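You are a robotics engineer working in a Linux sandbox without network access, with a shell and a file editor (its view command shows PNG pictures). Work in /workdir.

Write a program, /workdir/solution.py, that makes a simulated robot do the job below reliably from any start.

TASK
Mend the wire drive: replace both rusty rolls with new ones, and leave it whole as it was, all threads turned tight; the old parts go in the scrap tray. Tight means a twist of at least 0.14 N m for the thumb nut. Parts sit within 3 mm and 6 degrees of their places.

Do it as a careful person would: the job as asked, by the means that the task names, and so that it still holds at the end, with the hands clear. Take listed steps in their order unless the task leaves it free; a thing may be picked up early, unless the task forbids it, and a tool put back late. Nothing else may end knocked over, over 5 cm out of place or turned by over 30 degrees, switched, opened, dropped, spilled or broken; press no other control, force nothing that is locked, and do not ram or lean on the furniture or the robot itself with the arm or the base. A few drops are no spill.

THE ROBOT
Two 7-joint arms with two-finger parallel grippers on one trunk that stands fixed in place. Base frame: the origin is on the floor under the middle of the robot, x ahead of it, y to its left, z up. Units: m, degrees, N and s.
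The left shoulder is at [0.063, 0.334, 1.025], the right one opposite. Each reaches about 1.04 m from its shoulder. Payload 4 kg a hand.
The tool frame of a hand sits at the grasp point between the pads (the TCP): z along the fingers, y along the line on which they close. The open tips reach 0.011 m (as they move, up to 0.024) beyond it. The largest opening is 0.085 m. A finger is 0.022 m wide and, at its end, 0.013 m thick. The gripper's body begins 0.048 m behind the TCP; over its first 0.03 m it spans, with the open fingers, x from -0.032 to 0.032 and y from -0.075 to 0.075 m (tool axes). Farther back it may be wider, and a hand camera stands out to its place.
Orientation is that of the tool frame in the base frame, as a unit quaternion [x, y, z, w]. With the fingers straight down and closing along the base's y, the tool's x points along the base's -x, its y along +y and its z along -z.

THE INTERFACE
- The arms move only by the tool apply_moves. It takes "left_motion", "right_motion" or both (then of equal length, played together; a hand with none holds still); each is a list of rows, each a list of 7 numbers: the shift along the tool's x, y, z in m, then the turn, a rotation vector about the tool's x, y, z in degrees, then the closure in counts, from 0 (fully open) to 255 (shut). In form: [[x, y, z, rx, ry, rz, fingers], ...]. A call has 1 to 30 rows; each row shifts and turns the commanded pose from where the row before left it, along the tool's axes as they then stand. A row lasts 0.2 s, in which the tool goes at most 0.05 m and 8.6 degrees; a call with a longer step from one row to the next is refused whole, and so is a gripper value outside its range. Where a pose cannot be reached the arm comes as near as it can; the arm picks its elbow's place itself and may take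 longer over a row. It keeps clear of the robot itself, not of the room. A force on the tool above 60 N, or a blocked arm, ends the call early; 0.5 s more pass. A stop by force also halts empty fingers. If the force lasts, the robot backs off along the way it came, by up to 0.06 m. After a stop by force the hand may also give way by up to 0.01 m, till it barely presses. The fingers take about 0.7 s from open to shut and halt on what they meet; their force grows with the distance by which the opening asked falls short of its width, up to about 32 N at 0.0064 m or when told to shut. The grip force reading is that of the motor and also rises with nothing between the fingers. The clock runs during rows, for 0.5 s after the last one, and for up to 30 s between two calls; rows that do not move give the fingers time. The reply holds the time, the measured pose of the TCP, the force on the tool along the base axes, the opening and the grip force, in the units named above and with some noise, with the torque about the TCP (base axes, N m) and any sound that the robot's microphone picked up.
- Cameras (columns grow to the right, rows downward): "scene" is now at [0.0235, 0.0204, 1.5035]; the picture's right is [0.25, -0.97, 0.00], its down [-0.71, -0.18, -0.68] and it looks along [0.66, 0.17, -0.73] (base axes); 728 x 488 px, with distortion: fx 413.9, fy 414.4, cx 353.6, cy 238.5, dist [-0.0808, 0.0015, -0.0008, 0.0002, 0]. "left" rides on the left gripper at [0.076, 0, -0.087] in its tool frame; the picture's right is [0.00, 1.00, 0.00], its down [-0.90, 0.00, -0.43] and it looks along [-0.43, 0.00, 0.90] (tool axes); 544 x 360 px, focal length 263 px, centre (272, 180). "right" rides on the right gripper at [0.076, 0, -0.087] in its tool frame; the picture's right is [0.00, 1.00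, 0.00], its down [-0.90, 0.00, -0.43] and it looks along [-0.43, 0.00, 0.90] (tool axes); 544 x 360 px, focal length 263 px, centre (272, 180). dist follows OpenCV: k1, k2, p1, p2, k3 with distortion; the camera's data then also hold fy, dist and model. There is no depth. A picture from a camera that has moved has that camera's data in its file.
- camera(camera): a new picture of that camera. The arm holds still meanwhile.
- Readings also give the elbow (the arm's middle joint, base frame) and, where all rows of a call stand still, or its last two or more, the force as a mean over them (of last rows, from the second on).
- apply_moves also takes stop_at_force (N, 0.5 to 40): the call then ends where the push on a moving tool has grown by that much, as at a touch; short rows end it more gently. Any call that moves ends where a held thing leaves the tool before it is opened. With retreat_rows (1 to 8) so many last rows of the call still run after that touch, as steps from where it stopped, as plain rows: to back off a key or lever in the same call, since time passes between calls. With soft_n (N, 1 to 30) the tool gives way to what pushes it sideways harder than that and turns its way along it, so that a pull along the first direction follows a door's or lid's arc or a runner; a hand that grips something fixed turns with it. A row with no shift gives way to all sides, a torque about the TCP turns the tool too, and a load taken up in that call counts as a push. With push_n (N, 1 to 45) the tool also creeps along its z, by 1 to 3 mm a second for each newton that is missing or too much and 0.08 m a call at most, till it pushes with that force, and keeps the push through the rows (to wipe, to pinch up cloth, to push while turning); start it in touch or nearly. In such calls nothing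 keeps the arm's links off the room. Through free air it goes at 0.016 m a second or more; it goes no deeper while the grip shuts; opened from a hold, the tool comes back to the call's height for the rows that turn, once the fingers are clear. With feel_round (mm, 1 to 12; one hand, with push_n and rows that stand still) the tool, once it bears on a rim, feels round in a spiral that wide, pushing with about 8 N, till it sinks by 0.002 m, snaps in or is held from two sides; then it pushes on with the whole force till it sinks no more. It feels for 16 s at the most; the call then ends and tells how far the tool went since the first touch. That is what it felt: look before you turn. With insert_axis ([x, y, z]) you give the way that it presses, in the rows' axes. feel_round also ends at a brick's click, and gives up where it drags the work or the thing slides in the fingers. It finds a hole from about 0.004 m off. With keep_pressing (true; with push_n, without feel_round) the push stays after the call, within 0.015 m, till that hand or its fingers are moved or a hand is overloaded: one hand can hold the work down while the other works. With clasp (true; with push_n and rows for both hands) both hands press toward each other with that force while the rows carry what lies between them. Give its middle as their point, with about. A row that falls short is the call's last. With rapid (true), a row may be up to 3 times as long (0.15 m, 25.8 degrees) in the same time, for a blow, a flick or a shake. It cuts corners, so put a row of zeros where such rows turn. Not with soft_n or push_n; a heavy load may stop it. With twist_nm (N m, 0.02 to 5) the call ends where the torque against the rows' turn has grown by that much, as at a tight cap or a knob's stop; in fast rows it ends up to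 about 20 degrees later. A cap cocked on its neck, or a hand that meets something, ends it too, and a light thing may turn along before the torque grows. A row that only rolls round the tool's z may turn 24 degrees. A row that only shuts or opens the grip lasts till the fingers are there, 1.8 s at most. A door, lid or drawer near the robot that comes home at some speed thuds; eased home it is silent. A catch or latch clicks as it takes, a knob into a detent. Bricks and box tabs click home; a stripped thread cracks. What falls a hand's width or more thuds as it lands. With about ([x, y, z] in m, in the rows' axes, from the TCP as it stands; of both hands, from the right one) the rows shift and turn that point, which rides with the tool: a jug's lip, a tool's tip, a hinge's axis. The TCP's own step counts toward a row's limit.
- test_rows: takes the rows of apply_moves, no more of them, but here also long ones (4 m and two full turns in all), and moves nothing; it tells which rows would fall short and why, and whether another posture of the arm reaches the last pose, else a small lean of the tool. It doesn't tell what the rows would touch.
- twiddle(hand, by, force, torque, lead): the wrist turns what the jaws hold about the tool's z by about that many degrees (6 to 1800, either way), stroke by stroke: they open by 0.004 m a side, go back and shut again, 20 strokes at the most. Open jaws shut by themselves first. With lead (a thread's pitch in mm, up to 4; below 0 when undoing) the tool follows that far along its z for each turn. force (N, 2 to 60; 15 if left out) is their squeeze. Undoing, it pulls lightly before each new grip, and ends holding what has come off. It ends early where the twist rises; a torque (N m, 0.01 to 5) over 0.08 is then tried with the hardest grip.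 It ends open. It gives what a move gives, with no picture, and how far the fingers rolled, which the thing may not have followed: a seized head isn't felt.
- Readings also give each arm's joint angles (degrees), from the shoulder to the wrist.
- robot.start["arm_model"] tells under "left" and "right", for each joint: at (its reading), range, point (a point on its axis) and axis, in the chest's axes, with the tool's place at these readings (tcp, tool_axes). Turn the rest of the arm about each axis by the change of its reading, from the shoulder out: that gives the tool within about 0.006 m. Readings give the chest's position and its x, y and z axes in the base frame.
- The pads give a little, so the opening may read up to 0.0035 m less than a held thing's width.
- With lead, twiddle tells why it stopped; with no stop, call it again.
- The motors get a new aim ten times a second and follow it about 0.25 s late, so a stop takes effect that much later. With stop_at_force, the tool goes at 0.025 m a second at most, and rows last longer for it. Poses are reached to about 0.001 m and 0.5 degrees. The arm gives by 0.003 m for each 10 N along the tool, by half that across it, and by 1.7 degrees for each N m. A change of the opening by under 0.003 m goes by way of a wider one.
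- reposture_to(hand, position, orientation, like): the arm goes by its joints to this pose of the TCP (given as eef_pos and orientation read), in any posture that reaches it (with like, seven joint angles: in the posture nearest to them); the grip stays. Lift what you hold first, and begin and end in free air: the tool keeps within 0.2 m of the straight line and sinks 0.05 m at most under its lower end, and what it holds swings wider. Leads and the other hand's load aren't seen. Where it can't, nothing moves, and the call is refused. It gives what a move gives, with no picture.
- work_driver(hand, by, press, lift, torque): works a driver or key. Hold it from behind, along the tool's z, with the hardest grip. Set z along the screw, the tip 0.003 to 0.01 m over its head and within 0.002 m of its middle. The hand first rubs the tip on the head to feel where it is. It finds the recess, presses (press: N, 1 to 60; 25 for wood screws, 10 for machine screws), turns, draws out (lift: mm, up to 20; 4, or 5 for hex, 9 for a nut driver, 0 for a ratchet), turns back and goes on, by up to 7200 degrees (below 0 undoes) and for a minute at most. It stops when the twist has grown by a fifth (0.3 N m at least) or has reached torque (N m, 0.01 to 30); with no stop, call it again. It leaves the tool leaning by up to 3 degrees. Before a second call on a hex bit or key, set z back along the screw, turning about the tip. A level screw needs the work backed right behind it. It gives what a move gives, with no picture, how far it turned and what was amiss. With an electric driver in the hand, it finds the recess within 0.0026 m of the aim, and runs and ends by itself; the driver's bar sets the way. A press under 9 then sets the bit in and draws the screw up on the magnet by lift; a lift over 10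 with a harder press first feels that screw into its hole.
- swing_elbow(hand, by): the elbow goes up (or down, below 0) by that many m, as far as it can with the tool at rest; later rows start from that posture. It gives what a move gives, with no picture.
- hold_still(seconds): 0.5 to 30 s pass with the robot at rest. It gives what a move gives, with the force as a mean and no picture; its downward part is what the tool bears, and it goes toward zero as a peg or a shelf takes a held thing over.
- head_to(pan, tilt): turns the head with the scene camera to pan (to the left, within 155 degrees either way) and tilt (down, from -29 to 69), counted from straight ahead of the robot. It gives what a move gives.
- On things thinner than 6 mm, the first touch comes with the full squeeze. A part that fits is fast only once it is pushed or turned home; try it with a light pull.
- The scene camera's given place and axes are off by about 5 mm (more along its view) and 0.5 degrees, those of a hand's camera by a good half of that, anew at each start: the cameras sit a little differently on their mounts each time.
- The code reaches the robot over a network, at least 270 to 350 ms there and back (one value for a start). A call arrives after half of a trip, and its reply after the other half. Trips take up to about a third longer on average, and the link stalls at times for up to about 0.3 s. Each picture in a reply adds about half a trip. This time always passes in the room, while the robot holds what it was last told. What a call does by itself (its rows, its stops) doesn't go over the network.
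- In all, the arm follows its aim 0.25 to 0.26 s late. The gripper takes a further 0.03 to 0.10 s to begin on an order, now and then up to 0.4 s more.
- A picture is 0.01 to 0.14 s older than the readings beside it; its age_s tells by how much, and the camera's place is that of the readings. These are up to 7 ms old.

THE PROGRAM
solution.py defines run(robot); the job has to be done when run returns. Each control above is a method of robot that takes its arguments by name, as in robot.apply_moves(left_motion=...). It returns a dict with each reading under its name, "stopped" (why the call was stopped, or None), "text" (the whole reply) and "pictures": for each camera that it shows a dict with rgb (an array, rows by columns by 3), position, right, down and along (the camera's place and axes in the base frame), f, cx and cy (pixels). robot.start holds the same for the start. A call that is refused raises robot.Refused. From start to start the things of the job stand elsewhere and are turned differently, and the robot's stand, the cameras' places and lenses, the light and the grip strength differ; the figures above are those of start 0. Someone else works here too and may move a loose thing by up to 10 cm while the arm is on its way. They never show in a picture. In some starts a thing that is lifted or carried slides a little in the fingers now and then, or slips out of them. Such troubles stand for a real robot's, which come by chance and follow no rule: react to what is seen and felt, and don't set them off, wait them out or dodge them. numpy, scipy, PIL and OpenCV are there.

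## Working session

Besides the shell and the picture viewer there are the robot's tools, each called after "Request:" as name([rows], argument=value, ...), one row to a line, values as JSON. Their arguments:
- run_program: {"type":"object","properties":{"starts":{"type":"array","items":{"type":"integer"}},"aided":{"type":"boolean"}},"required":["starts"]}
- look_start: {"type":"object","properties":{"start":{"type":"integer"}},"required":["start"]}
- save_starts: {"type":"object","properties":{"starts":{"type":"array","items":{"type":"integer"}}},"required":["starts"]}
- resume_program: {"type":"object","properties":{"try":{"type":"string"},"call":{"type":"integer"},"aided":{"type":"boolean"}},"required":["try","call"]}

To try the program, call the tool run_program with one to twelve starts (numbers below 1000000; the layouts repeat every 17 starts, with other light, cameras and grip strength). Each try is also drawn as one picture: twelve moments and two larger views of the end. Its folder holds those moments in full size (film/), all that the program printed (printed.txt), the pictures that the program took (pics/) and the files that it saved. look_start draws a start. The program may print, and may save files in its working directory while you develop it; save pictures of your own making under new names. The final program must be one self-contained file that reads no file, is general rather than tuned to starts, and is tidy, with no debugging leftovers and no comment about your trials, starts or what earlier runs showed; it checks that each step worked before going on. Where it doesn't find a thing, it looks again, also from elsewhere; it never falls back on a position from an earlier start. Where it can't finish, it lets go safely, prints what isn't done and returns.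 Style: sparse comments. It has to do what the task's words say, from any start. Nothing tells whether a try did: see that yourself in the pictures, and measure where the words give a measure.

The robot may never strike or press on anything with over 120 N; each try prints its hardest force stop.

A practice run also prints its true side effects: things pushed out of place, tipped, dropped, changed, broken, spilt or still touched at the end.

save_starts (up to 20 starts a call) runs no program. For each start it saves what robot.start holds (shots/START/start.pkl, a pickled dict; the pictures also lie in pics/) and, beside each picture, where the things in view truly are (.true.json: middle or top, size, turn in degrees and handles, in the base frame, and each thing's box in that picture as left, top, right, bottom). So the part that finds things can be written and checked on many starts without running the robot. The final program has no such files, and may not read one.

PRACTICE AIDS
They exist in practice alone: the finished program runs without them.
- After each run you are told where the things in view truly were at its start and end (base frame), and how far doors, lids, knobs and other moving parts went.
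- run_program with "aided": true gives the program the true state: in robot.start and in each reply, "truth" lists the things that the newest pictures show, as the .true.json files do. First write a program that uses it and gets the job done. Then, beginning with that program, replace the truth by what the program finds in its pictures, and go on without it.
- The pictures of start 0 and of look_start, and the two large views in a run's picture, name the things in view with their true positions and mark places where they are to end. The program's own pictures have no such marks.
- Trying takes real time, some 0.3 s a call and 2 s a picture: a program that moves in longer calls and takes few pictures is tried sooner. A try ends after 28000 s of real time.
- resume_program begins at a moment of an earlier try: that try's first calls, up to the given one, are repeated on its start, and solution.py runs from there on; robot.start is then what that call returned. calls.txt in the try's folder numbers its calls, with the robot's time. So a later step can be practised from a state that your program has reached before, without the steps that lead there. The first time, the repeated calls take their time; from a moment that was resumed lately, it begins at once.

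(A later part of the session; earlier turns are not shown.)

```bash
cd /workdir && grep -v "examine" runs/012_start0/log.txt | cut -c1-230 | sed -n 1,175p
```

```text
   0.0   > find_drive v0 -> <[703.6, 179.6, 724.6] tilt0> 
   0.0 PRINT Done: find the drive.
   5.2 keys ['stopped', 'text', 'time_s', 'left_eef_pos', 'left_orientation', 'left_force', 'left_ft_torque', 'left_grip_width', 'left_finger_force', 'left_joint angles', 'left_elbow', 'right_eef_pos', 'right_orientation', 'right_
   5.2 1 r [-333.3, -623.4, 330.0] ln0.0 j3 32 j4 102 j7 68 eY-510 w85.2 F [-0.3, 0.5, -0.4] Tz 0.01 19r rz135 g0  
  11.2 keys ['stopped', 'text', 'time_s', 'left_eef_pos', 'left_orientation', 'left_force', 'left_ft_torque', 'left_grip_width', 'left_finger_force', 'left_joint angles', 'left_elbow', 'right_eef_pos', 'right_orientation', 'right_
  11.2 2 l [-52.6, 10.8, 258.6] ln12.1 j3 5 j4 71 j7 -11 eY92 w85.2 F [0.3, 0.7, 0.2] Tz 0.02 25r rz180 g1  
  11.2 keys ['stopped', 'text', 'taken', 'truth', 'pictures']
  11.2 3 l [-52.6, 10.8, 258.6] ln12.1 j3 5 j4 71 j7 -11 eY92 w85.2 F [0.3, 0.7, 0.2] Tz 0.02 PIC kee[0, -10, 94] thu[1, 26, 108] thu[0, -46, 108] rus[1, 26, 84] rus[0, -46, 84] 
  11.2   > find_drive v3 -> <[3.5, -7.0, 18.0] tilt0> 
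  15.5 4 l [-35.0, -15.2, 168.3] ln23.8 j3 22 j4 88 j7 -78 eY37 w85.2 F [-0.5, -0.5, -0.5] Tz 0.01 13r rz-80 g1  
  15.5 5 l [-35.0, -15.2, 168.3] ln23.8 j3 22 j4 88 j7 -78 eY37 w85.2 F [-0.5, -0.5, -0.5] Tz 0.01 PIC new[-71, -140, 3] new[-88, 16, 3] kee[-3, -3, 76] thu[-3, 33, 90] thu[-3, -39, 90] rus[-3, 33, 66] rus[-3, -39, 66] 
  18.7 6 l [-7.6, -16.2, 176.7] ln0.4 j3 14 j4 40 j7 -50 eY47 w85.2 F [0.5, 0.9, -0.2] Tz -0.04 8r rz40 g1  
  18.7 7 l [-7.6, -16.2, 176.7] ln0.4 j3 14 j4 40 j7 -50 eY47 w85.2 F [0.5, 0.9, -0.2] Tz -0.04 PIC new[-88, 16, 3] kee[-3, -3, 76] thu[-3, 33, 90] thu[-3, -39, 90] rus[-3, 33, 66] rus[-3, -39, 66] 
  22.6 8 l [-10.2, 4.5, 177.7] ln6.3 j3 3 j4 41 j7 23 eY60 w85.2 F [0.1, -1.3, 0.7] Tz 0.05 12r rz79 g1  
  22.6 9 l [-10.2, 4.5, 177.7] ln6.3 j3 3 j4 41 j7 23 eY60 w85.2 F [0.1, -1.3, 0.7] Tz 0.05 PIC new[-88, 16, 3] kee[-3, -3, 76] thu[-3, 33, 90] thu[-3, -39, 90] rus[-3, 33, 66] rus[-3, -39, 66] 
  26.1 10 l [-4.7, 30.5, 174.3] ln12.2 j3 -12 j4 65 j7 83 eY137 w85.2 F [-0.1, 0.0, -0.2] Tz -0.01 10r rz60 g1  
  26.1 11 l [-4.7, 30.5, 174.3] ln12.2 j3 -12 j4 65 j7 83 eY137 w85.2 F [-0.1, 0.0, -0.2] Tz -0.01 PIC new[-88, 16, 3] kee[-3, -3, 76] thu[-3, 33, 90] thu[-3, -39, 90] rus[-3, 33, 66] rus[-3, -39, 66] 
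  26.1   > fit measure <[0.0, 0.0, 0.0] tilt0> Fit(<[-3.6, -2.3, -1.8] tilt0> s0.60 v0.60) [0.7036 0.1703 0.7408] mount [ 2.7  1.3  2.3 -6.  -1.4  0.9]
  26.1 PRINT Done: measure the drive.
  31.1 12 l [-107.2, -198.2, 229.0] ln12.0 j3 -4 j4 62 j7 25 eY19 w85.2 F [0.0, 0.4, -0.6] Tz 0.01 13r rz-40 g1  
  31.1 13 l [-107.2, -198.2, 229.0] ln12.0 j3 -4 j4 62 j7 25 eY19 w85.2 F [0.0, 0.4, -0.6] Tz 0.01 PIC  
  31.1   > find_tray <<run_path>.Bench object at 0x [v13] -> None 
  31.1   > guesses  new roll v13 -> [<[-67.2, -135.2, 4.2] tilt0> <[-84.2, 20.1, 6.9] tilt1>] 
  31.1   > guesses  new roll v13 -> [<[-84.2, 20.1, 6.9] tilt1>] 
  35.2 14 l [-142.1, -16.1, 229.3] ln11.9 j3 0 j4 89 j7 21 eY106 w85.2 F [0.6, 0.3, 1.3] Tz -0.03 10r rz-20 g1  
  35.2 15 l [-142.1, -16.1, 229.3] ln11.9 j3 0 j4 89 j7 21 eY106 w85.2 F [0.6, 0.3, 1.3] Tz -0.03 PIC kee[0, 0, 78] thu[0, 36, 92] thu[0, -36, 92] rus[0, -36, 68] 
  35.2   > find_tray <<run_path>.Bench object at 0x [v15] -> <[-83.0, 176.2, -0.0] tilt0> 
  38.8 16 l [-93.5, 169.8, 229.0] ln9.8 j3 13 j4 83 j7 7 eY138 w85.2 F [-0.4, 0.2, -0.5] Tz 0.01 10r rz-40 g1  
  38.8 17 l [-93.5, 169.8, 229.0] ln9.8 j3 13 j4 83 j7 7 eY138 w85.2 F [-0.4, 0.2, -0.5] Tz 0.01 PIC thu[0, 36, 92] scr[-82, 173, 14] 
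  38.8   > find_tray <<run_path>.Bench object at 0x [v17] -> <[-82.0, 172.4, 0.0] tilt0> 
  38.8 PRINT Done: look over the bench.
  45.3 18 l [-0.4, 33.8, 137.0] ln0.3 j3 -24 j4 47 j7 140 eY146 w36.7 F [0.0, 0.0, 0.3] Tz -0.03 23r rz161 g144  
  46.4 19 l [0.9, 36.7, 133.6] ln0.2 j3 -24 j4 47 j7 140 eY147 w36.7 F [0.2, -0.2, 0.2] Tz -0.02 1r rz-0 g144 {'stop_at_force': 6} 
  47.4 20 l [-0.2, 36.2, 135.0] ln0.3 j3 -24 j4 47 j7 140 eY147 w36.7 F [0.7, 1.2, -0.2] Tz 0.0 1r rz0 g144 {'stop_at_force': 6} 
  49.2 21 l [-0.3, 35.8, 111.2] ln0.2 j3 -24 j4 49 j7 140 eY150 w36.7 F [-0.1, 0.5, 0.6] Tz -0.03 1r rz0 g144 {'stop_at_force': 5} 
  50.2 22 l [0.2, 34.7, 112.6] ln0.6 j3 -24 j4 48 j7 140 eY152 w36.7 F [0.0, 0.3, -0.1] Tz 0.0 1r rz0 g144  
  51.5 23 l [-0.2, 35.7, 112.6] ln0.4 j3 -24 j4 48 j7 141 eY152 w25.3 F [-0.9, 2.4, 1.5] Tz -0.03 1r rz0 g255  
  57.3 24 l [-0.3, 36.3, 113.5] ln0.2 j3 45 j4 51 j7 -132 eY-1 w25.0 F [1.6, 2.6, 0.5] Tz -0.01 14r rz-300 g255  
  58.5 25 l [-0.2, 36.2, 113.5] ln0.3 j3 45 j4 50 j7 -132 eY0 w25.0 F [1.6, 1.7, -2.5] Tz -0.01 2r rz0 g255  
  59.8 26 l [-0.2, 36.3, 113.5] ln0.3 j3 45 j4 50 j7 -132 eY2 w25.0 F [1.7, 1.7, -2.9] Tz -0.03 2r rz0 g255  
  59.8   > load left -> arr 
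  59.8   > holds_on  left -> True 
  66.2 27 l [-0.5, 35.3, 116.5] ln0.2 j3 -60 j4 48 j7 128 eY212 w37.0 F [-0.1, -0.1, -0.7] Tz -0.01 15r rz300 g144  
  67.3 28 l [-0.4, 35.4, 114.6] ln0.2 j3 -59 j4 48 j7 128 eY212 w37.0 F [-1.3, 0.9, -0.5] Tz 0.0 1r rz-0 g144  
  68.5 29 l [-0.5, 35.4, 114.4] ln0.2 j3 -59 j4 48 j7 127 eY212 w25.1 F [0.0, -0.7, -0.1] Tz 0.03 1r rz0 g255  
  74.1 30 l [-0.3, 36.4, 115.2] ln0.0 j3 54 j4 51 j7 -130 eY-16 w25.1 F [-0.4, 3.3, 1.4] Tz -0.04 14r rz-300 g255  
  75.3 31 l [-0.2, 36.4, 115.2] ln0.4 j3 54 j4 50 j7 -130 eY-13 w25.1 F [-1.2, 3.1, -3.8] Tz 0.01 2r rz0 g255  
  76.6 32 l [-0.1, 36.4, 115.2] ln0.6 j3 54 j4 50 j7 -130 eY-10 w25.1 F [-0.8, 3.5, -4.1] Tz -0.01 2r rz0 g255  
  76.6   > load left -> arr 
  76.6   > holds_on  left -> True 
  83.5 33 l [0.2, 36.4, 118.6] ln0.2 j3 -57 j4 47 j7 129 eY208 w36.9 F [0.3, 0.5, -0.4] Tz -0.01 15r rz300 g144  
  84.6 34 l [-0.1, 35.1, 114.2] ln0.1 j3 -57 j4 47 j7 128 eY204 w36.9 F [0.3, 0.7, 0.3] Tz 0.0 1r rz-0 g144  
  86.0 35 l [-0.1, 35.5, 114.5] ln0.2 j3 -57 j4 47 j7 128 eY204 w25.4 F [-0.5, 1.4, 0.5] Tz 0.0 1r rz0 g255  
  91.5 36 l [0.2, 35.9, 115.4] ln0.1 j3 51 j4 50 j7 -130 eY-9 w25.4 F [0.4, 2.3, 0.2] Tz -0.02 14r rz-300 g255  
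  92.8 37 l [0.2, 35.9, 115.4] ln0.2 j3 51 j4 50 j7 -130 eY-9 w25.4 F [1.5, 0.2, -7.5] Tz 0.03 2r rz0 g255  
  94.1 38 l [0.2, 35.9, 115.4] ln0.1 j3 51 j4 50 j7 -130 eY-7 w25.4 F [-0.1, -0.5, -7.5] Tz 0.02 2r rz0 g255  
  94.1   > load left -> arr 
  94.1   > holds_on  left -> True 
 101.3 39 l [-1.0, 36.0, 118.7] ln0.1 j3 -51 j4 48 j7 130 eY200 w37.1 F [0.4, 1.2, -0.5] Tz -0.02 15r rz300 g144  
 102.4 40 l [0.4, 35.4, 115.1] ln0.1 j3 -50 j4 47 j7 130 eY196 w37.1 F [0.0, 0.1, 0.0] Tz -0.03 1r rz-0 g144  
 103.8 41 l [0.3, 35.7, 115.6] ln0.1 j3 -50 j4 47 j7 130 eY196 w25.2 F [-1.1, 1.7, 0.1] Tz -0.03 1r rz0 g255  
 109.5 42 l [0.2, 35.8, 116.5] ln0.3 j3 47 j4 50 j7 -132 eY-2 w25.2 F [-0.7, 0.5, -1.2] Tz -0.02 14r rz-300 g255  
 110.7 43 l [0.3, 35.8, 116.5] ln0.1 j3 47 j4 50 j7 -132 eY0 w25.2 F [-2.5, -0.3, -5.3] Tz 0.02 2r rz0 g255  
 112.0 44 l [0.3, 35.7, 116.5] ln0.0 j3 47 j4 50 j7 -132 eY-0 w25.2 F [-3.5, -1.2, -6.2] Tz 0.01 2r rz0 g255  
 112.0   > load left -> arr 
 112.0   > holds_on  left -> True 
 119.2 45 l [1.3, 35.4, 119.5] ln0.2 j3 -52 j4 47 j7 130 eY194 w37.2 F [-0.3, 0.0, -0.2] Tz 0.0 15r rz300 g144  
 120.3 46 l [0.2, 36.3, 116.5] ln0.2 j3 -52 j4 47 j7 130 eY200 w37.2 F [-0.3, -0.4, -0.5] Tz -0.02 1r rz0 g144  
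 121.5 47 l [0.4, 35.9, 116.6] ln0.3 j3 -52 j4 47 j7 130 eY199 w25.3 F [0.9, -0.8, -0.2] Tz 0.0 1r rz0 g255  
 127.2 48 l [0.3, 35.7, 117.5] ln0.2 j3 54 j4 50 j7 -130 eY-14 w25.3 F [2.2, -2.4, -1.5] Tz 0.02 14r rz-300 g255  
 128.4 49 l [0.3, 35.7, 117.5] ln0.2 j3 54 j4 50 j7 -130 eY-12 w25.3 F [2.5, -2.4, -3.0] Tz -0.01 2r rz0 g255  
 129.7 50 l [0.3, 35.7, 117.5] ln0.2 j3 54 j4 50 j7 -130 eY-12 w25.3 F [1.7, -2.3, -4.8] Tz -0.01 2r rz0 g255  
 129.7   > load left -> arr 
 129.7   > holds_on  left -> True 
 136.2 51 l [-0.4, 36.3, 121.6] ln0.3 j3 -55 j4 48 j7 129 eY208 w37.3 F [-0.5, -0.3, -0.1] Tz 0.02 15r rz300 g144  
 137.3 52 l [-0.3, 36.0, 117.2] ln0.5 j3 -55 j4 47 j7 129 eY206 w37.3 F [-0.5, -0.4, -1.3] Tz -0.02 1r rz0 g144  
 138.5 53 l [0.1, 35.8, 117.8] ln0.3 j3 -55 j4 47 j7 129 eY206 w25.0 F [0.1, -0.9, 0.6] Tz 0.02 1r rz0 g255  
 144.0 54 l [0.3, 35.9, 118.6] ln0.1 j3 58 j4 50 j7 -128 eY-24 w25.0 F [-0.2, -0.9, 2.0] Tz -0.03 14r rz-300 g255  
 145.3 55 l [0.3, 35.9, 118.6] ln0.0 j3 58 j4 50 j7 -128 eY-23 w25.0 F [1.9, 0.8, -6.9] Tz 0.03 2r rz0 g255  
 146.5 56 l [0.3, 35.9, 118.6] ln0.2 j3 58 j4 50 j7 -128 eY-23 w25.0 F [-0.2, 0.4, -8.5] Tz 0.04 2r rz0 g255  
 146.5   > load left -> arr 
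 146.5   > holds_on  left -> True 
 153.7 57 l [-1.1, 35.8, 121.1] ln0.1 j3 -52 j4 47 j7 130 eY197 w37.1 F [0.4, -1.0, -0.4] Tz 0.0 15r rz300 g144  
 154.8 58 l [0.2, 36.0, 118.9] ln0.3 j3 -52 j4 47 j7 130 eY199 w37.1 F [0.0, -0.6, 0.1] Tz 0.0 1r rz0 g144  
 156.2 59 l [0.4, 35.6, 118.8] ln0.2 j3 -52 j4 47 j7 130 eY199 w25.2 F [0.8, -1.8, -0.4] Tz 0.02 1r rz0 g255  
 161.8 60 l [0.5, 35.8, 119.5] ln0.2 j3 56 j4 49 j7 -129 eY-16 w25.2 F [-4.5, -0.2, 0.0] Tz -0.02 14r rz-300 g255  
 163.1 61 l [0.6, 35.8, 119.5] ln0.4 j3 56 j4 49 j7 -129 eY-15 w25.2 F [-2.8, -0.2, -5.5] Tz 0.02 2r rz0 g255  
 164.3 62 l [0.6, 35.7, 119.5] ln0.5 j3 56 j4 49 j7 -129 eY-16 w25.2 F [-2.9, -0.5, -6.4] Tz -0.06 2r rz0 g255  
 164.3   > load left -> arr 
 164.3   > holds_on  left -> True 
 171.5 63 l [1.1, 35.6, 123.3] ln0.3 j3 -62 j4 46 j7 128 eY212 w37.2 F [0.2, -0.8, -0.4] Tz -0.01 15r rz300 g144  
 172.6 64 l [0.9, 37.0, 118.2] ln0.3 j3 -62 j4 47 j7 127 eY214 w37.2 F [0.6, 0.0, 0.3] Tz 0.0 1r rz0 g144  
 173.8 65 l [0.6, 35.7, 118.6] ln0.1 j3 -62 j4 47 j7 127 eY214 w25.0 F [0.0, -1.2, 0.1] Tz -0.01 1r rz0 g255  
 179.4 66 l [0.4, 36.0, 119.7] ln0.4 j3 61 j4 51 j7 -127 eY-27 w25.0 F [-0.2, -2.0, 0.8] Tz 0.01 14r rz-300 g255  
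 180.6 67 l [0.3, 36.2, 121.7] ln0.3 j3 61 j4 50 j7 -127 eY-24 w25.0 F [1.0, -3.2, -0.2] Tz 0.01 2r rz0 g255  
 181.9 68 l [0.3, 36.2, 121.8] ln0.3 j3 61 j4 50 j7 -127 eY-24 w25.0 F [1.2, -2.4, -0.5] Tz -0.01 2r rz0 g255  
 181.9   > load left -> arr 
 181.9   > holds_on  left -> False 
 182.9 69 l [0.4, 37.4, 126.5] ln0.3 j3 61 j4 50 j7 -127 eY-24 w25.0 F [0.1, -0.6, 0.1] Tz -0.01 1r rz0 g255 {'stop_at_force': 5} 
 184.1 70 l [1.0, 36.2, 134.7] ln0.3 j3 61 j4 49 j7 -128 eY-22 w25.0 F [-0.2, -0.5, 0.0] Tz 0.01 1r rz0 g255 {'stop_at_force': 7} 
 184.1 71 l [1.0, 36.2, 134.7] ln0.3 j3 61 j4 49 j7 -128 eY-22 w25.0 F [-0.2, -0.5, 0.0] Tz 0.01 PIC new[-85, 19, 5] kee[0, 0, 78] thu[0, 37, 114]t1 thu[0, -36, 92] rus[0, 36, 68] rus[0, -36, 68] scr[-82, 173, 14] 
 184.1   > regard thumb nut [ 0.7  0.  19.8] askew 0.2 s0.69 True true [ 0.9 -0.  20.5] tilt 1
 184.1   > plan_release  left [[0.53847116 [-110.0, -52.0, 0.0]] [0.64917004 [-110.0, -72.0, 0.0]] [0.96917003 [-130.0, -42.0, 0.0]] [1.03917 [-128.0, -62.0, -0.0]]] arr -> <[-110.6, -52.3, 29.3] tilt180> 
 189.1 72 l [-111.6, -52.4, 79.4] ln0.2 j3 42 j4 77 j7 -26 eY-66 w25.0 F [-0.2, 0.1, -0.2] Tz -0.01 16r rz109 g255  
 189.1 73 l [-111.6, -52.4, 79.4] ln0.2 j3 42 j4 77 j7 -26 eY-66 w25.0 F [-0.2, 0.1, -0.2] Tz -0.01 PIC new[-67, -137, 5] new[-85, 19, 5] kee[0, 0, 78] thu[-112, -52, 58]t1 thu[0, -36, 92] rus[0, 36, 68] rus[0, -36, 68] rol[-2, -2
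 189.1   > regard thumb nut [ 1.  -0.  19.2] askew 0.9 s0.92 True true [ 0.6 -0.7 21.2] tilt 1
 192.1 74 l [-110.1, -52.5, 40.7] ln0.2 j3 40 j4 78 j7 -25 eY-75 w25.0 F [0.2, 0.0, -0.2] Tz -0.01 2r rz0 g255 {'stop_at_force': 4} 
 193.8 75 l [-110.5, -51.2, 28.9] ln0.3 j3 41 j4 79 j7 -24 eY-78 w25.0 F [-0.9, -0.2, 0.4] Tz 0.03 1r rz0 g255 {'stop_at_force': 3} STOP stopped in row 1 (left hand): the force on the tool changed by as much as was asked; the comm
 195.0 76 l [-110.5, -52.4, 28.9] ln0.3 j3 41 j4 78 j7 -24 eY-78 w34.4 F [0.0, 0.5, 0.3] Tz 0.0 1r rz0 g153  
 196.3 77 l [-111.7, -51.5, 80.4] ln0.2 j3 42 j4 77 j7 -26 eY-65 w34.4 F [-0.3, 0.4, 0.8] Tz 0.0 2r rz0 g153  
 196.3 78 l [-111.7, -51.5, 80.4] ln0.2 j3 42 j4 77 j7 -26 eY-65 w34.4 F [-0.3, 0.4, 0.8] Tz 0.0 PIC new[-67, -137, 5] new[-85, 19, 5] kee[0, 0, 78] thu[-110, -52, 8] thu[0, -36, 92] rus[0, 36, 68] rus[0, -36, 68] rol[-2, -215, 9]
 196.3   > settled  thumb nut <[-110.5, -51.6, 8.3] tilt2> [v78] -> <[-110.3, -51.5, 9.0] tilt0> 
 196.3 PRINT Done: take the left thumb nut off.
 203.2 79 l [1.7, -36.3, 136.2] ln0.2 j3 2 j4 40 j7 150 eY59 w37.3 F [0.2, -1.0, 0.6] Tz 0.0 27r rz196 g144  
 204.3 80 l [-0.4, -36.4, 134.0] ln0.2 j3 2 j4 41 j7 150 eY57 w37.3 F [-0.6, 0.7, -0.6] Tz -0.03 1r rz0 g144 {'stop_at_force': 6} 
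 206.0 81 l [-0.4, -36.9, 112.5] ln0.2 j3 1 j4 43 j7 150 eY55 w37.3 F [-0.1, 0.3, -0.4] Tz -0.02 1r rz0 g144 {'stop_at_force': 5} 
 207.1 82 l [0.5, -35.6, 111.8] ln0.5 j3 1 j4 42 j7 151 eY55 w37.3 F [-0.4, 0.7, -1.2] Tz 0.0 1r rz0 g144  
 208.5 83 l [0.3, -36.5, 111.8] ln0.4 j3 1 j4 42 j7 151 eY55 w25.2 F [0.4, -2.3, -0.5] Tz 0.0 1r rz0 g255  
 214.6 84 l [0.6, -36.3, 112.7] ln0.1 j3 55 j4 44 j7 -131 eY-43 w25.2 F [1.1, -2.9, -1.6] Tz 0.0 14r rz-300 g255  
 215.8 85 l [0.6, -36.3, 112.7] ln0.0 j3 55 j4 44 j7 -131 eY-41 w25.2 F [3.2, -2.0, -5.6] Tz 0.0 2r rz0 g255  
 217.1 86 l [0.6, -36.3, 112.8] ln0.0 j3 55 j4 44 j7 -131 eY-41 w25.2 F [3.6, -2.7, -5.2] Tz 0.02 2r rz0 g255  
 217.1   > load left -> arr 
 217.1   > holds_on  left -> True 
 223.5 87 l [0.4, -35.6, 116.8] ln0.2 j3 -59 j4 40 j7 131 eY152 w37.3 F [0.5, 0.7, 0.9] Tz 0.0 15r rz300 g144  
 224.5 88 l [0.1, -35.8, 114.2] ln0.2 j3 -59 j4 41 j7 130 eY152 w37.3 F [0.1, -0.4, 0.1] Tz 0.02 1r rz-0 g144  
 225.8 89 l [0.2, -36.4, 114.3] ln0.2 j3 -59 j4 41 j7 130 eY150 w25.3 F [1.3, -1.5, -0.4] Tz 0.0 1r rz0 g255  
 231.4 90 l [0.2, -35.9, 115.1] ln0.1 j3 61 j4 44 j7 -130 eY-51 w25.3 F [0.0, -2.1, 0.2] Tz 0.01 14r rz-300 g255  
 232.9 91 l [0.2, -36.1, 115.1] ln0.3 j3 61 j4 44 j7 -130 eY-51 w25.3 F [3.4, -1.7, -5.2] Tz 0.02 2r rz0 g255  
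 234.1 92 l [0.2, -36.0, 115.1] ln0.1 j3 61 j4 44 j7 -130 eY-51 w25.3 F [3.6, -1.3, -4.1] Tz -0.01 2r rz0 g255  
 234.1   > load left -> arr 
 234.1   > holds_on  left -> True 
 240.6 93 l [-0.1, -35.1, 117.4] ln0.1 j3 -49 j4 41 j7 134 eY139 w37.1 F [-0.3, 0.3, 0.2] Tz -0.01 15r rz300 g144  
 241.7 94 l [-0.9, -36.5, 115.3] ln0.1 j3 -49 j4 41 j7 133 eY141 w37.1 F [-0.4, 0.4, -0.3] Tz 0.02 1r rz-0 g144  
 242.9 95 l [-1.0, -36.6, 115.0] ln0.1 j3 -48 j4 41 j7 133 eY141 w25.1 F [0.6, -0.1, 0.7] Tz -0.02 1r rz0 g255  
 248.7 96 l [-0.5, -35.3, 115.8] ln0.1 j3 60 j4 44 j7 -131 eY-50 w25.1 F [-0.5, 2.8, -1.0] Tz -0.04 14r rz-300 g255  
 249.9 97 l [-0.4, -35.3, 115.9] ln0.1 j3 60 j4 44 j7 -131 eY-49 w25.1 F [0.0, 2.2, -3.4] Tz -0.02 2r rz0 g255  
 251.2 98 l [-0.4, -35.3, 115.9] ln0.1 j3 60 j4 44 j7 -131 eY-49 w25.1 F [0.5, 2.8, -2.9] Tz -0.01 2r rz0 g255  
 251.2   > load left -> arr 
 251.2   > holds_on  left -> True 
 257.9 99 l [-0.2, -36.5, 119.2] ln0.1 j3 -54 j4 40 j7 132 eY147 w37.2 F [-0.4, 0.5, -0.3] Tz -0.06 15r rz300 g144  
 259.0 100 l [-0.8, -35.3, 116.1] ln0.3 j3 -53 j4 41 j7 132 eY149 w37.2 F [0.0, -0.2, 1.1] Tz 0.0 1r rz0 g144  
 260.2 101 l [-0.3, -36.6, 116.8] ln0.2 j3 -54 j4 41 j7 132 eY146 w24.9 F [2.1, -2.5, 0.0] Tz -0.04 1r rz0 g255  
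 265.9 102 l [-0.0, -35.7, 117.6] ln0.1 j3 58 j4 44 j7 -131 eY-47 w24.9 F [-2.2, 0.7, 2.7] Tz -0.03 14r rz-300 g255  
 267.1 103 l [-0.0, -35.7, 117.6] ln0.3 j3 58 j4 44 j7 -131 eY-47 w24.9 F [0.0, 1.3, -5.3] Tz -0.04 2r rz0 g255  
 268.4 104 l [-0.0, -35.7, 117.6] ln0.3 j3 58 j4 44 j7 -131 eY-47 w24.9 F [-0.1, 2.4, -5.3] Tz 0.04 2r rz0 g255  
 268.4   > load left -> arr 
 268.4   > holds_on  left -> True 
 275.3 105 l [-0.4, -36.1, 119.8] ln0.2 j3 -46 j4 41 j7 134 eY138 w37.4 F [-0.5, 0.4, 0.4] Tz 0.0 15r rz300 g144  
 276.3 106 l [-0.1, -35.9, 116.1] ln0.1 j3 -46 j4 41 j7 134 eY135 w37.4 F [0.0, 0.2, -0.1] Tz -0.01 1r rz0 g144  
 277.6 107 l [-0.1, -36.2, 116.5] ln0.1 j3 -46 j4 41 j7 134 eY135 w25.7 F [1.3, -0.7, 1.0] Tz 0.01 1r rz0 g255  
 283.3 108 l [0.2, -36.2, 117.4] ln0.0 j3 55 j4 43 j7 -132 eY-41 w25.7 F [0.5, -2.4, -0.3] Tz 0.05 14r rz-300 g255  
 284.5 109 l [0.2, -36.2, 117.4] ln0.1 j3 55 j4 43 j7 -132 eY-43 w25.7 F [2.5, -2.2, -5.5] Tz 0.0 2r rz0 g255  
 285.8 110 l [0.2, -36.2, 117.4] ln0.1 j3 55 j4 43 j7 -132 eY-43 w25.7 F [1.9, -3.1, -6.3] Tz -0.04 2r rz0 g255  
 285.8   > load left -> arr 
 285.8   > holds_on  left -> True 
 292.3 111 l [1.0, -35.9, 121.5] ln0.1 j3 -58 j4 40 j7 131 eY148 w37.3 F [0.0, 0.8, -1.2] Tz 0.01 15r rz300 g144  
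 293.4 112 l [-0.3, -35.8, 116.9] ln0.2 j3 -58 j4 41 j7 131 eY152 w37.3 F [0.4, -0.5, 0.0] Tz 0.01 1r rz0 g144  
 294.8 113 l [-0.3, -36.5, 117.0] ln0.1 j3 -58 j4 41 j7 131 eY152 w25.1 F [1.0, -1.9, 0.0] Tz 0.01 1r rz0 g255  
 300.5 114 l [-0.0, -35.7, 118.1] ln0.1 j3 54 j4 43 j7 -132 eY-44 w25.1 F [-0.8, 0.8, -0.3] Tz -0.02 14r rz-300 g255  
 301.8 115 l [-0.0, -35.7, 118.1] ln0.0 j3 54 j4 43 j7 -132 eY-40 w25.1 F [0.4, -1.1, -6.1] Tz -0.03 2r rz0 g255  
 303.0 116 l [-0.0, -35.7, 118.1] ln0.0 j3 54 j4 43 j7 -132 eY-40 w25.1 F [-1.4, -0.8, -9.6] Tz 0.04 2r rz0 g255  
 303.0   > load left -> arr 
 303.0   > holds_on  left -> True 
 310.4 117 l [-0.8, -35.5, 121.8] ln0.1 j3 -46 j4 41 j7 134 eY137 w37.3 F [0.4, 0.0, 0.9] Tz 0.02 15r rz300 g144  
 311.4 118 l [-0.4, -36.4, 117.5] ln0.2 j3 -45 j4 41 j7 134 eY136 w37.3 F [0.2, -1.0, -0.3] Tz 0.02 1r rz0 g144  
 312.7 119 l [-0.2, -36.5, 118.0] ln0.2 j3 -45 j4 41 j7 134 eY136 w25.2 F [0.0, 0.6, -0.2] Tz -0.02 1r rz0 g255  
 318.4 120 l [-0.0, -35.9, 119.1] ln0.1 j3 56 j4 44 j7 -132 eY-44 w25.2 F [1.5, 1.8, 0.5] Tz 0.01 14r rz-300 g255  
 319.7 121 l [-0.0, -36.0, 119.1] ln0.1 j3 56 j4 44 j7 -132 eY-44 w25.2 F [4.2, 2.4, -4.7] Tz 0.0 2r rz0 g255  
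 320.9 122 l [-0.0, -36.0, 119.1] ln0.1 j3 56 j4 44 j7 -132 eY-44 w25.2 F [3.5, 2.7, -4.7] Tz 0.02 2r rz0 g255  
 320.9   > load left -> arr 
 320.9   > holds_on  left -> True 
 328.0 123 l [0.5, -36.6, 122.6] ln0.4 j3 -52 j4 40 j7 133 eY145 w37.3 F [0.6, -0.7, -0.3] Tz 0.0 15r rz300 g144  
 329.1 124 l [-0.7, -35.8, 119.0] ln0.4 j3 -52 j4 42 j7 132 eY150 w37.3 F [0.4, -0.6, 0.4] Tz 0.01 1r rz-0 g144  
 330.3 125 l [-0.8, -36.4, 119.1] ln0.4 j3 -52 j4 42 j7 132 eY150 w25.2 F [1.0, -1.8, 0.2] Tz 0.01 1r rz0 g255  
 335.9 126 l [-0.2, -35.4, 119.9] ln0.2 j3 60 j4 44 j7 -130 eY-48 w25.2 F [-0.4, -0.1, 0.5] Tz 0.0 14r rz-300 g255  
```

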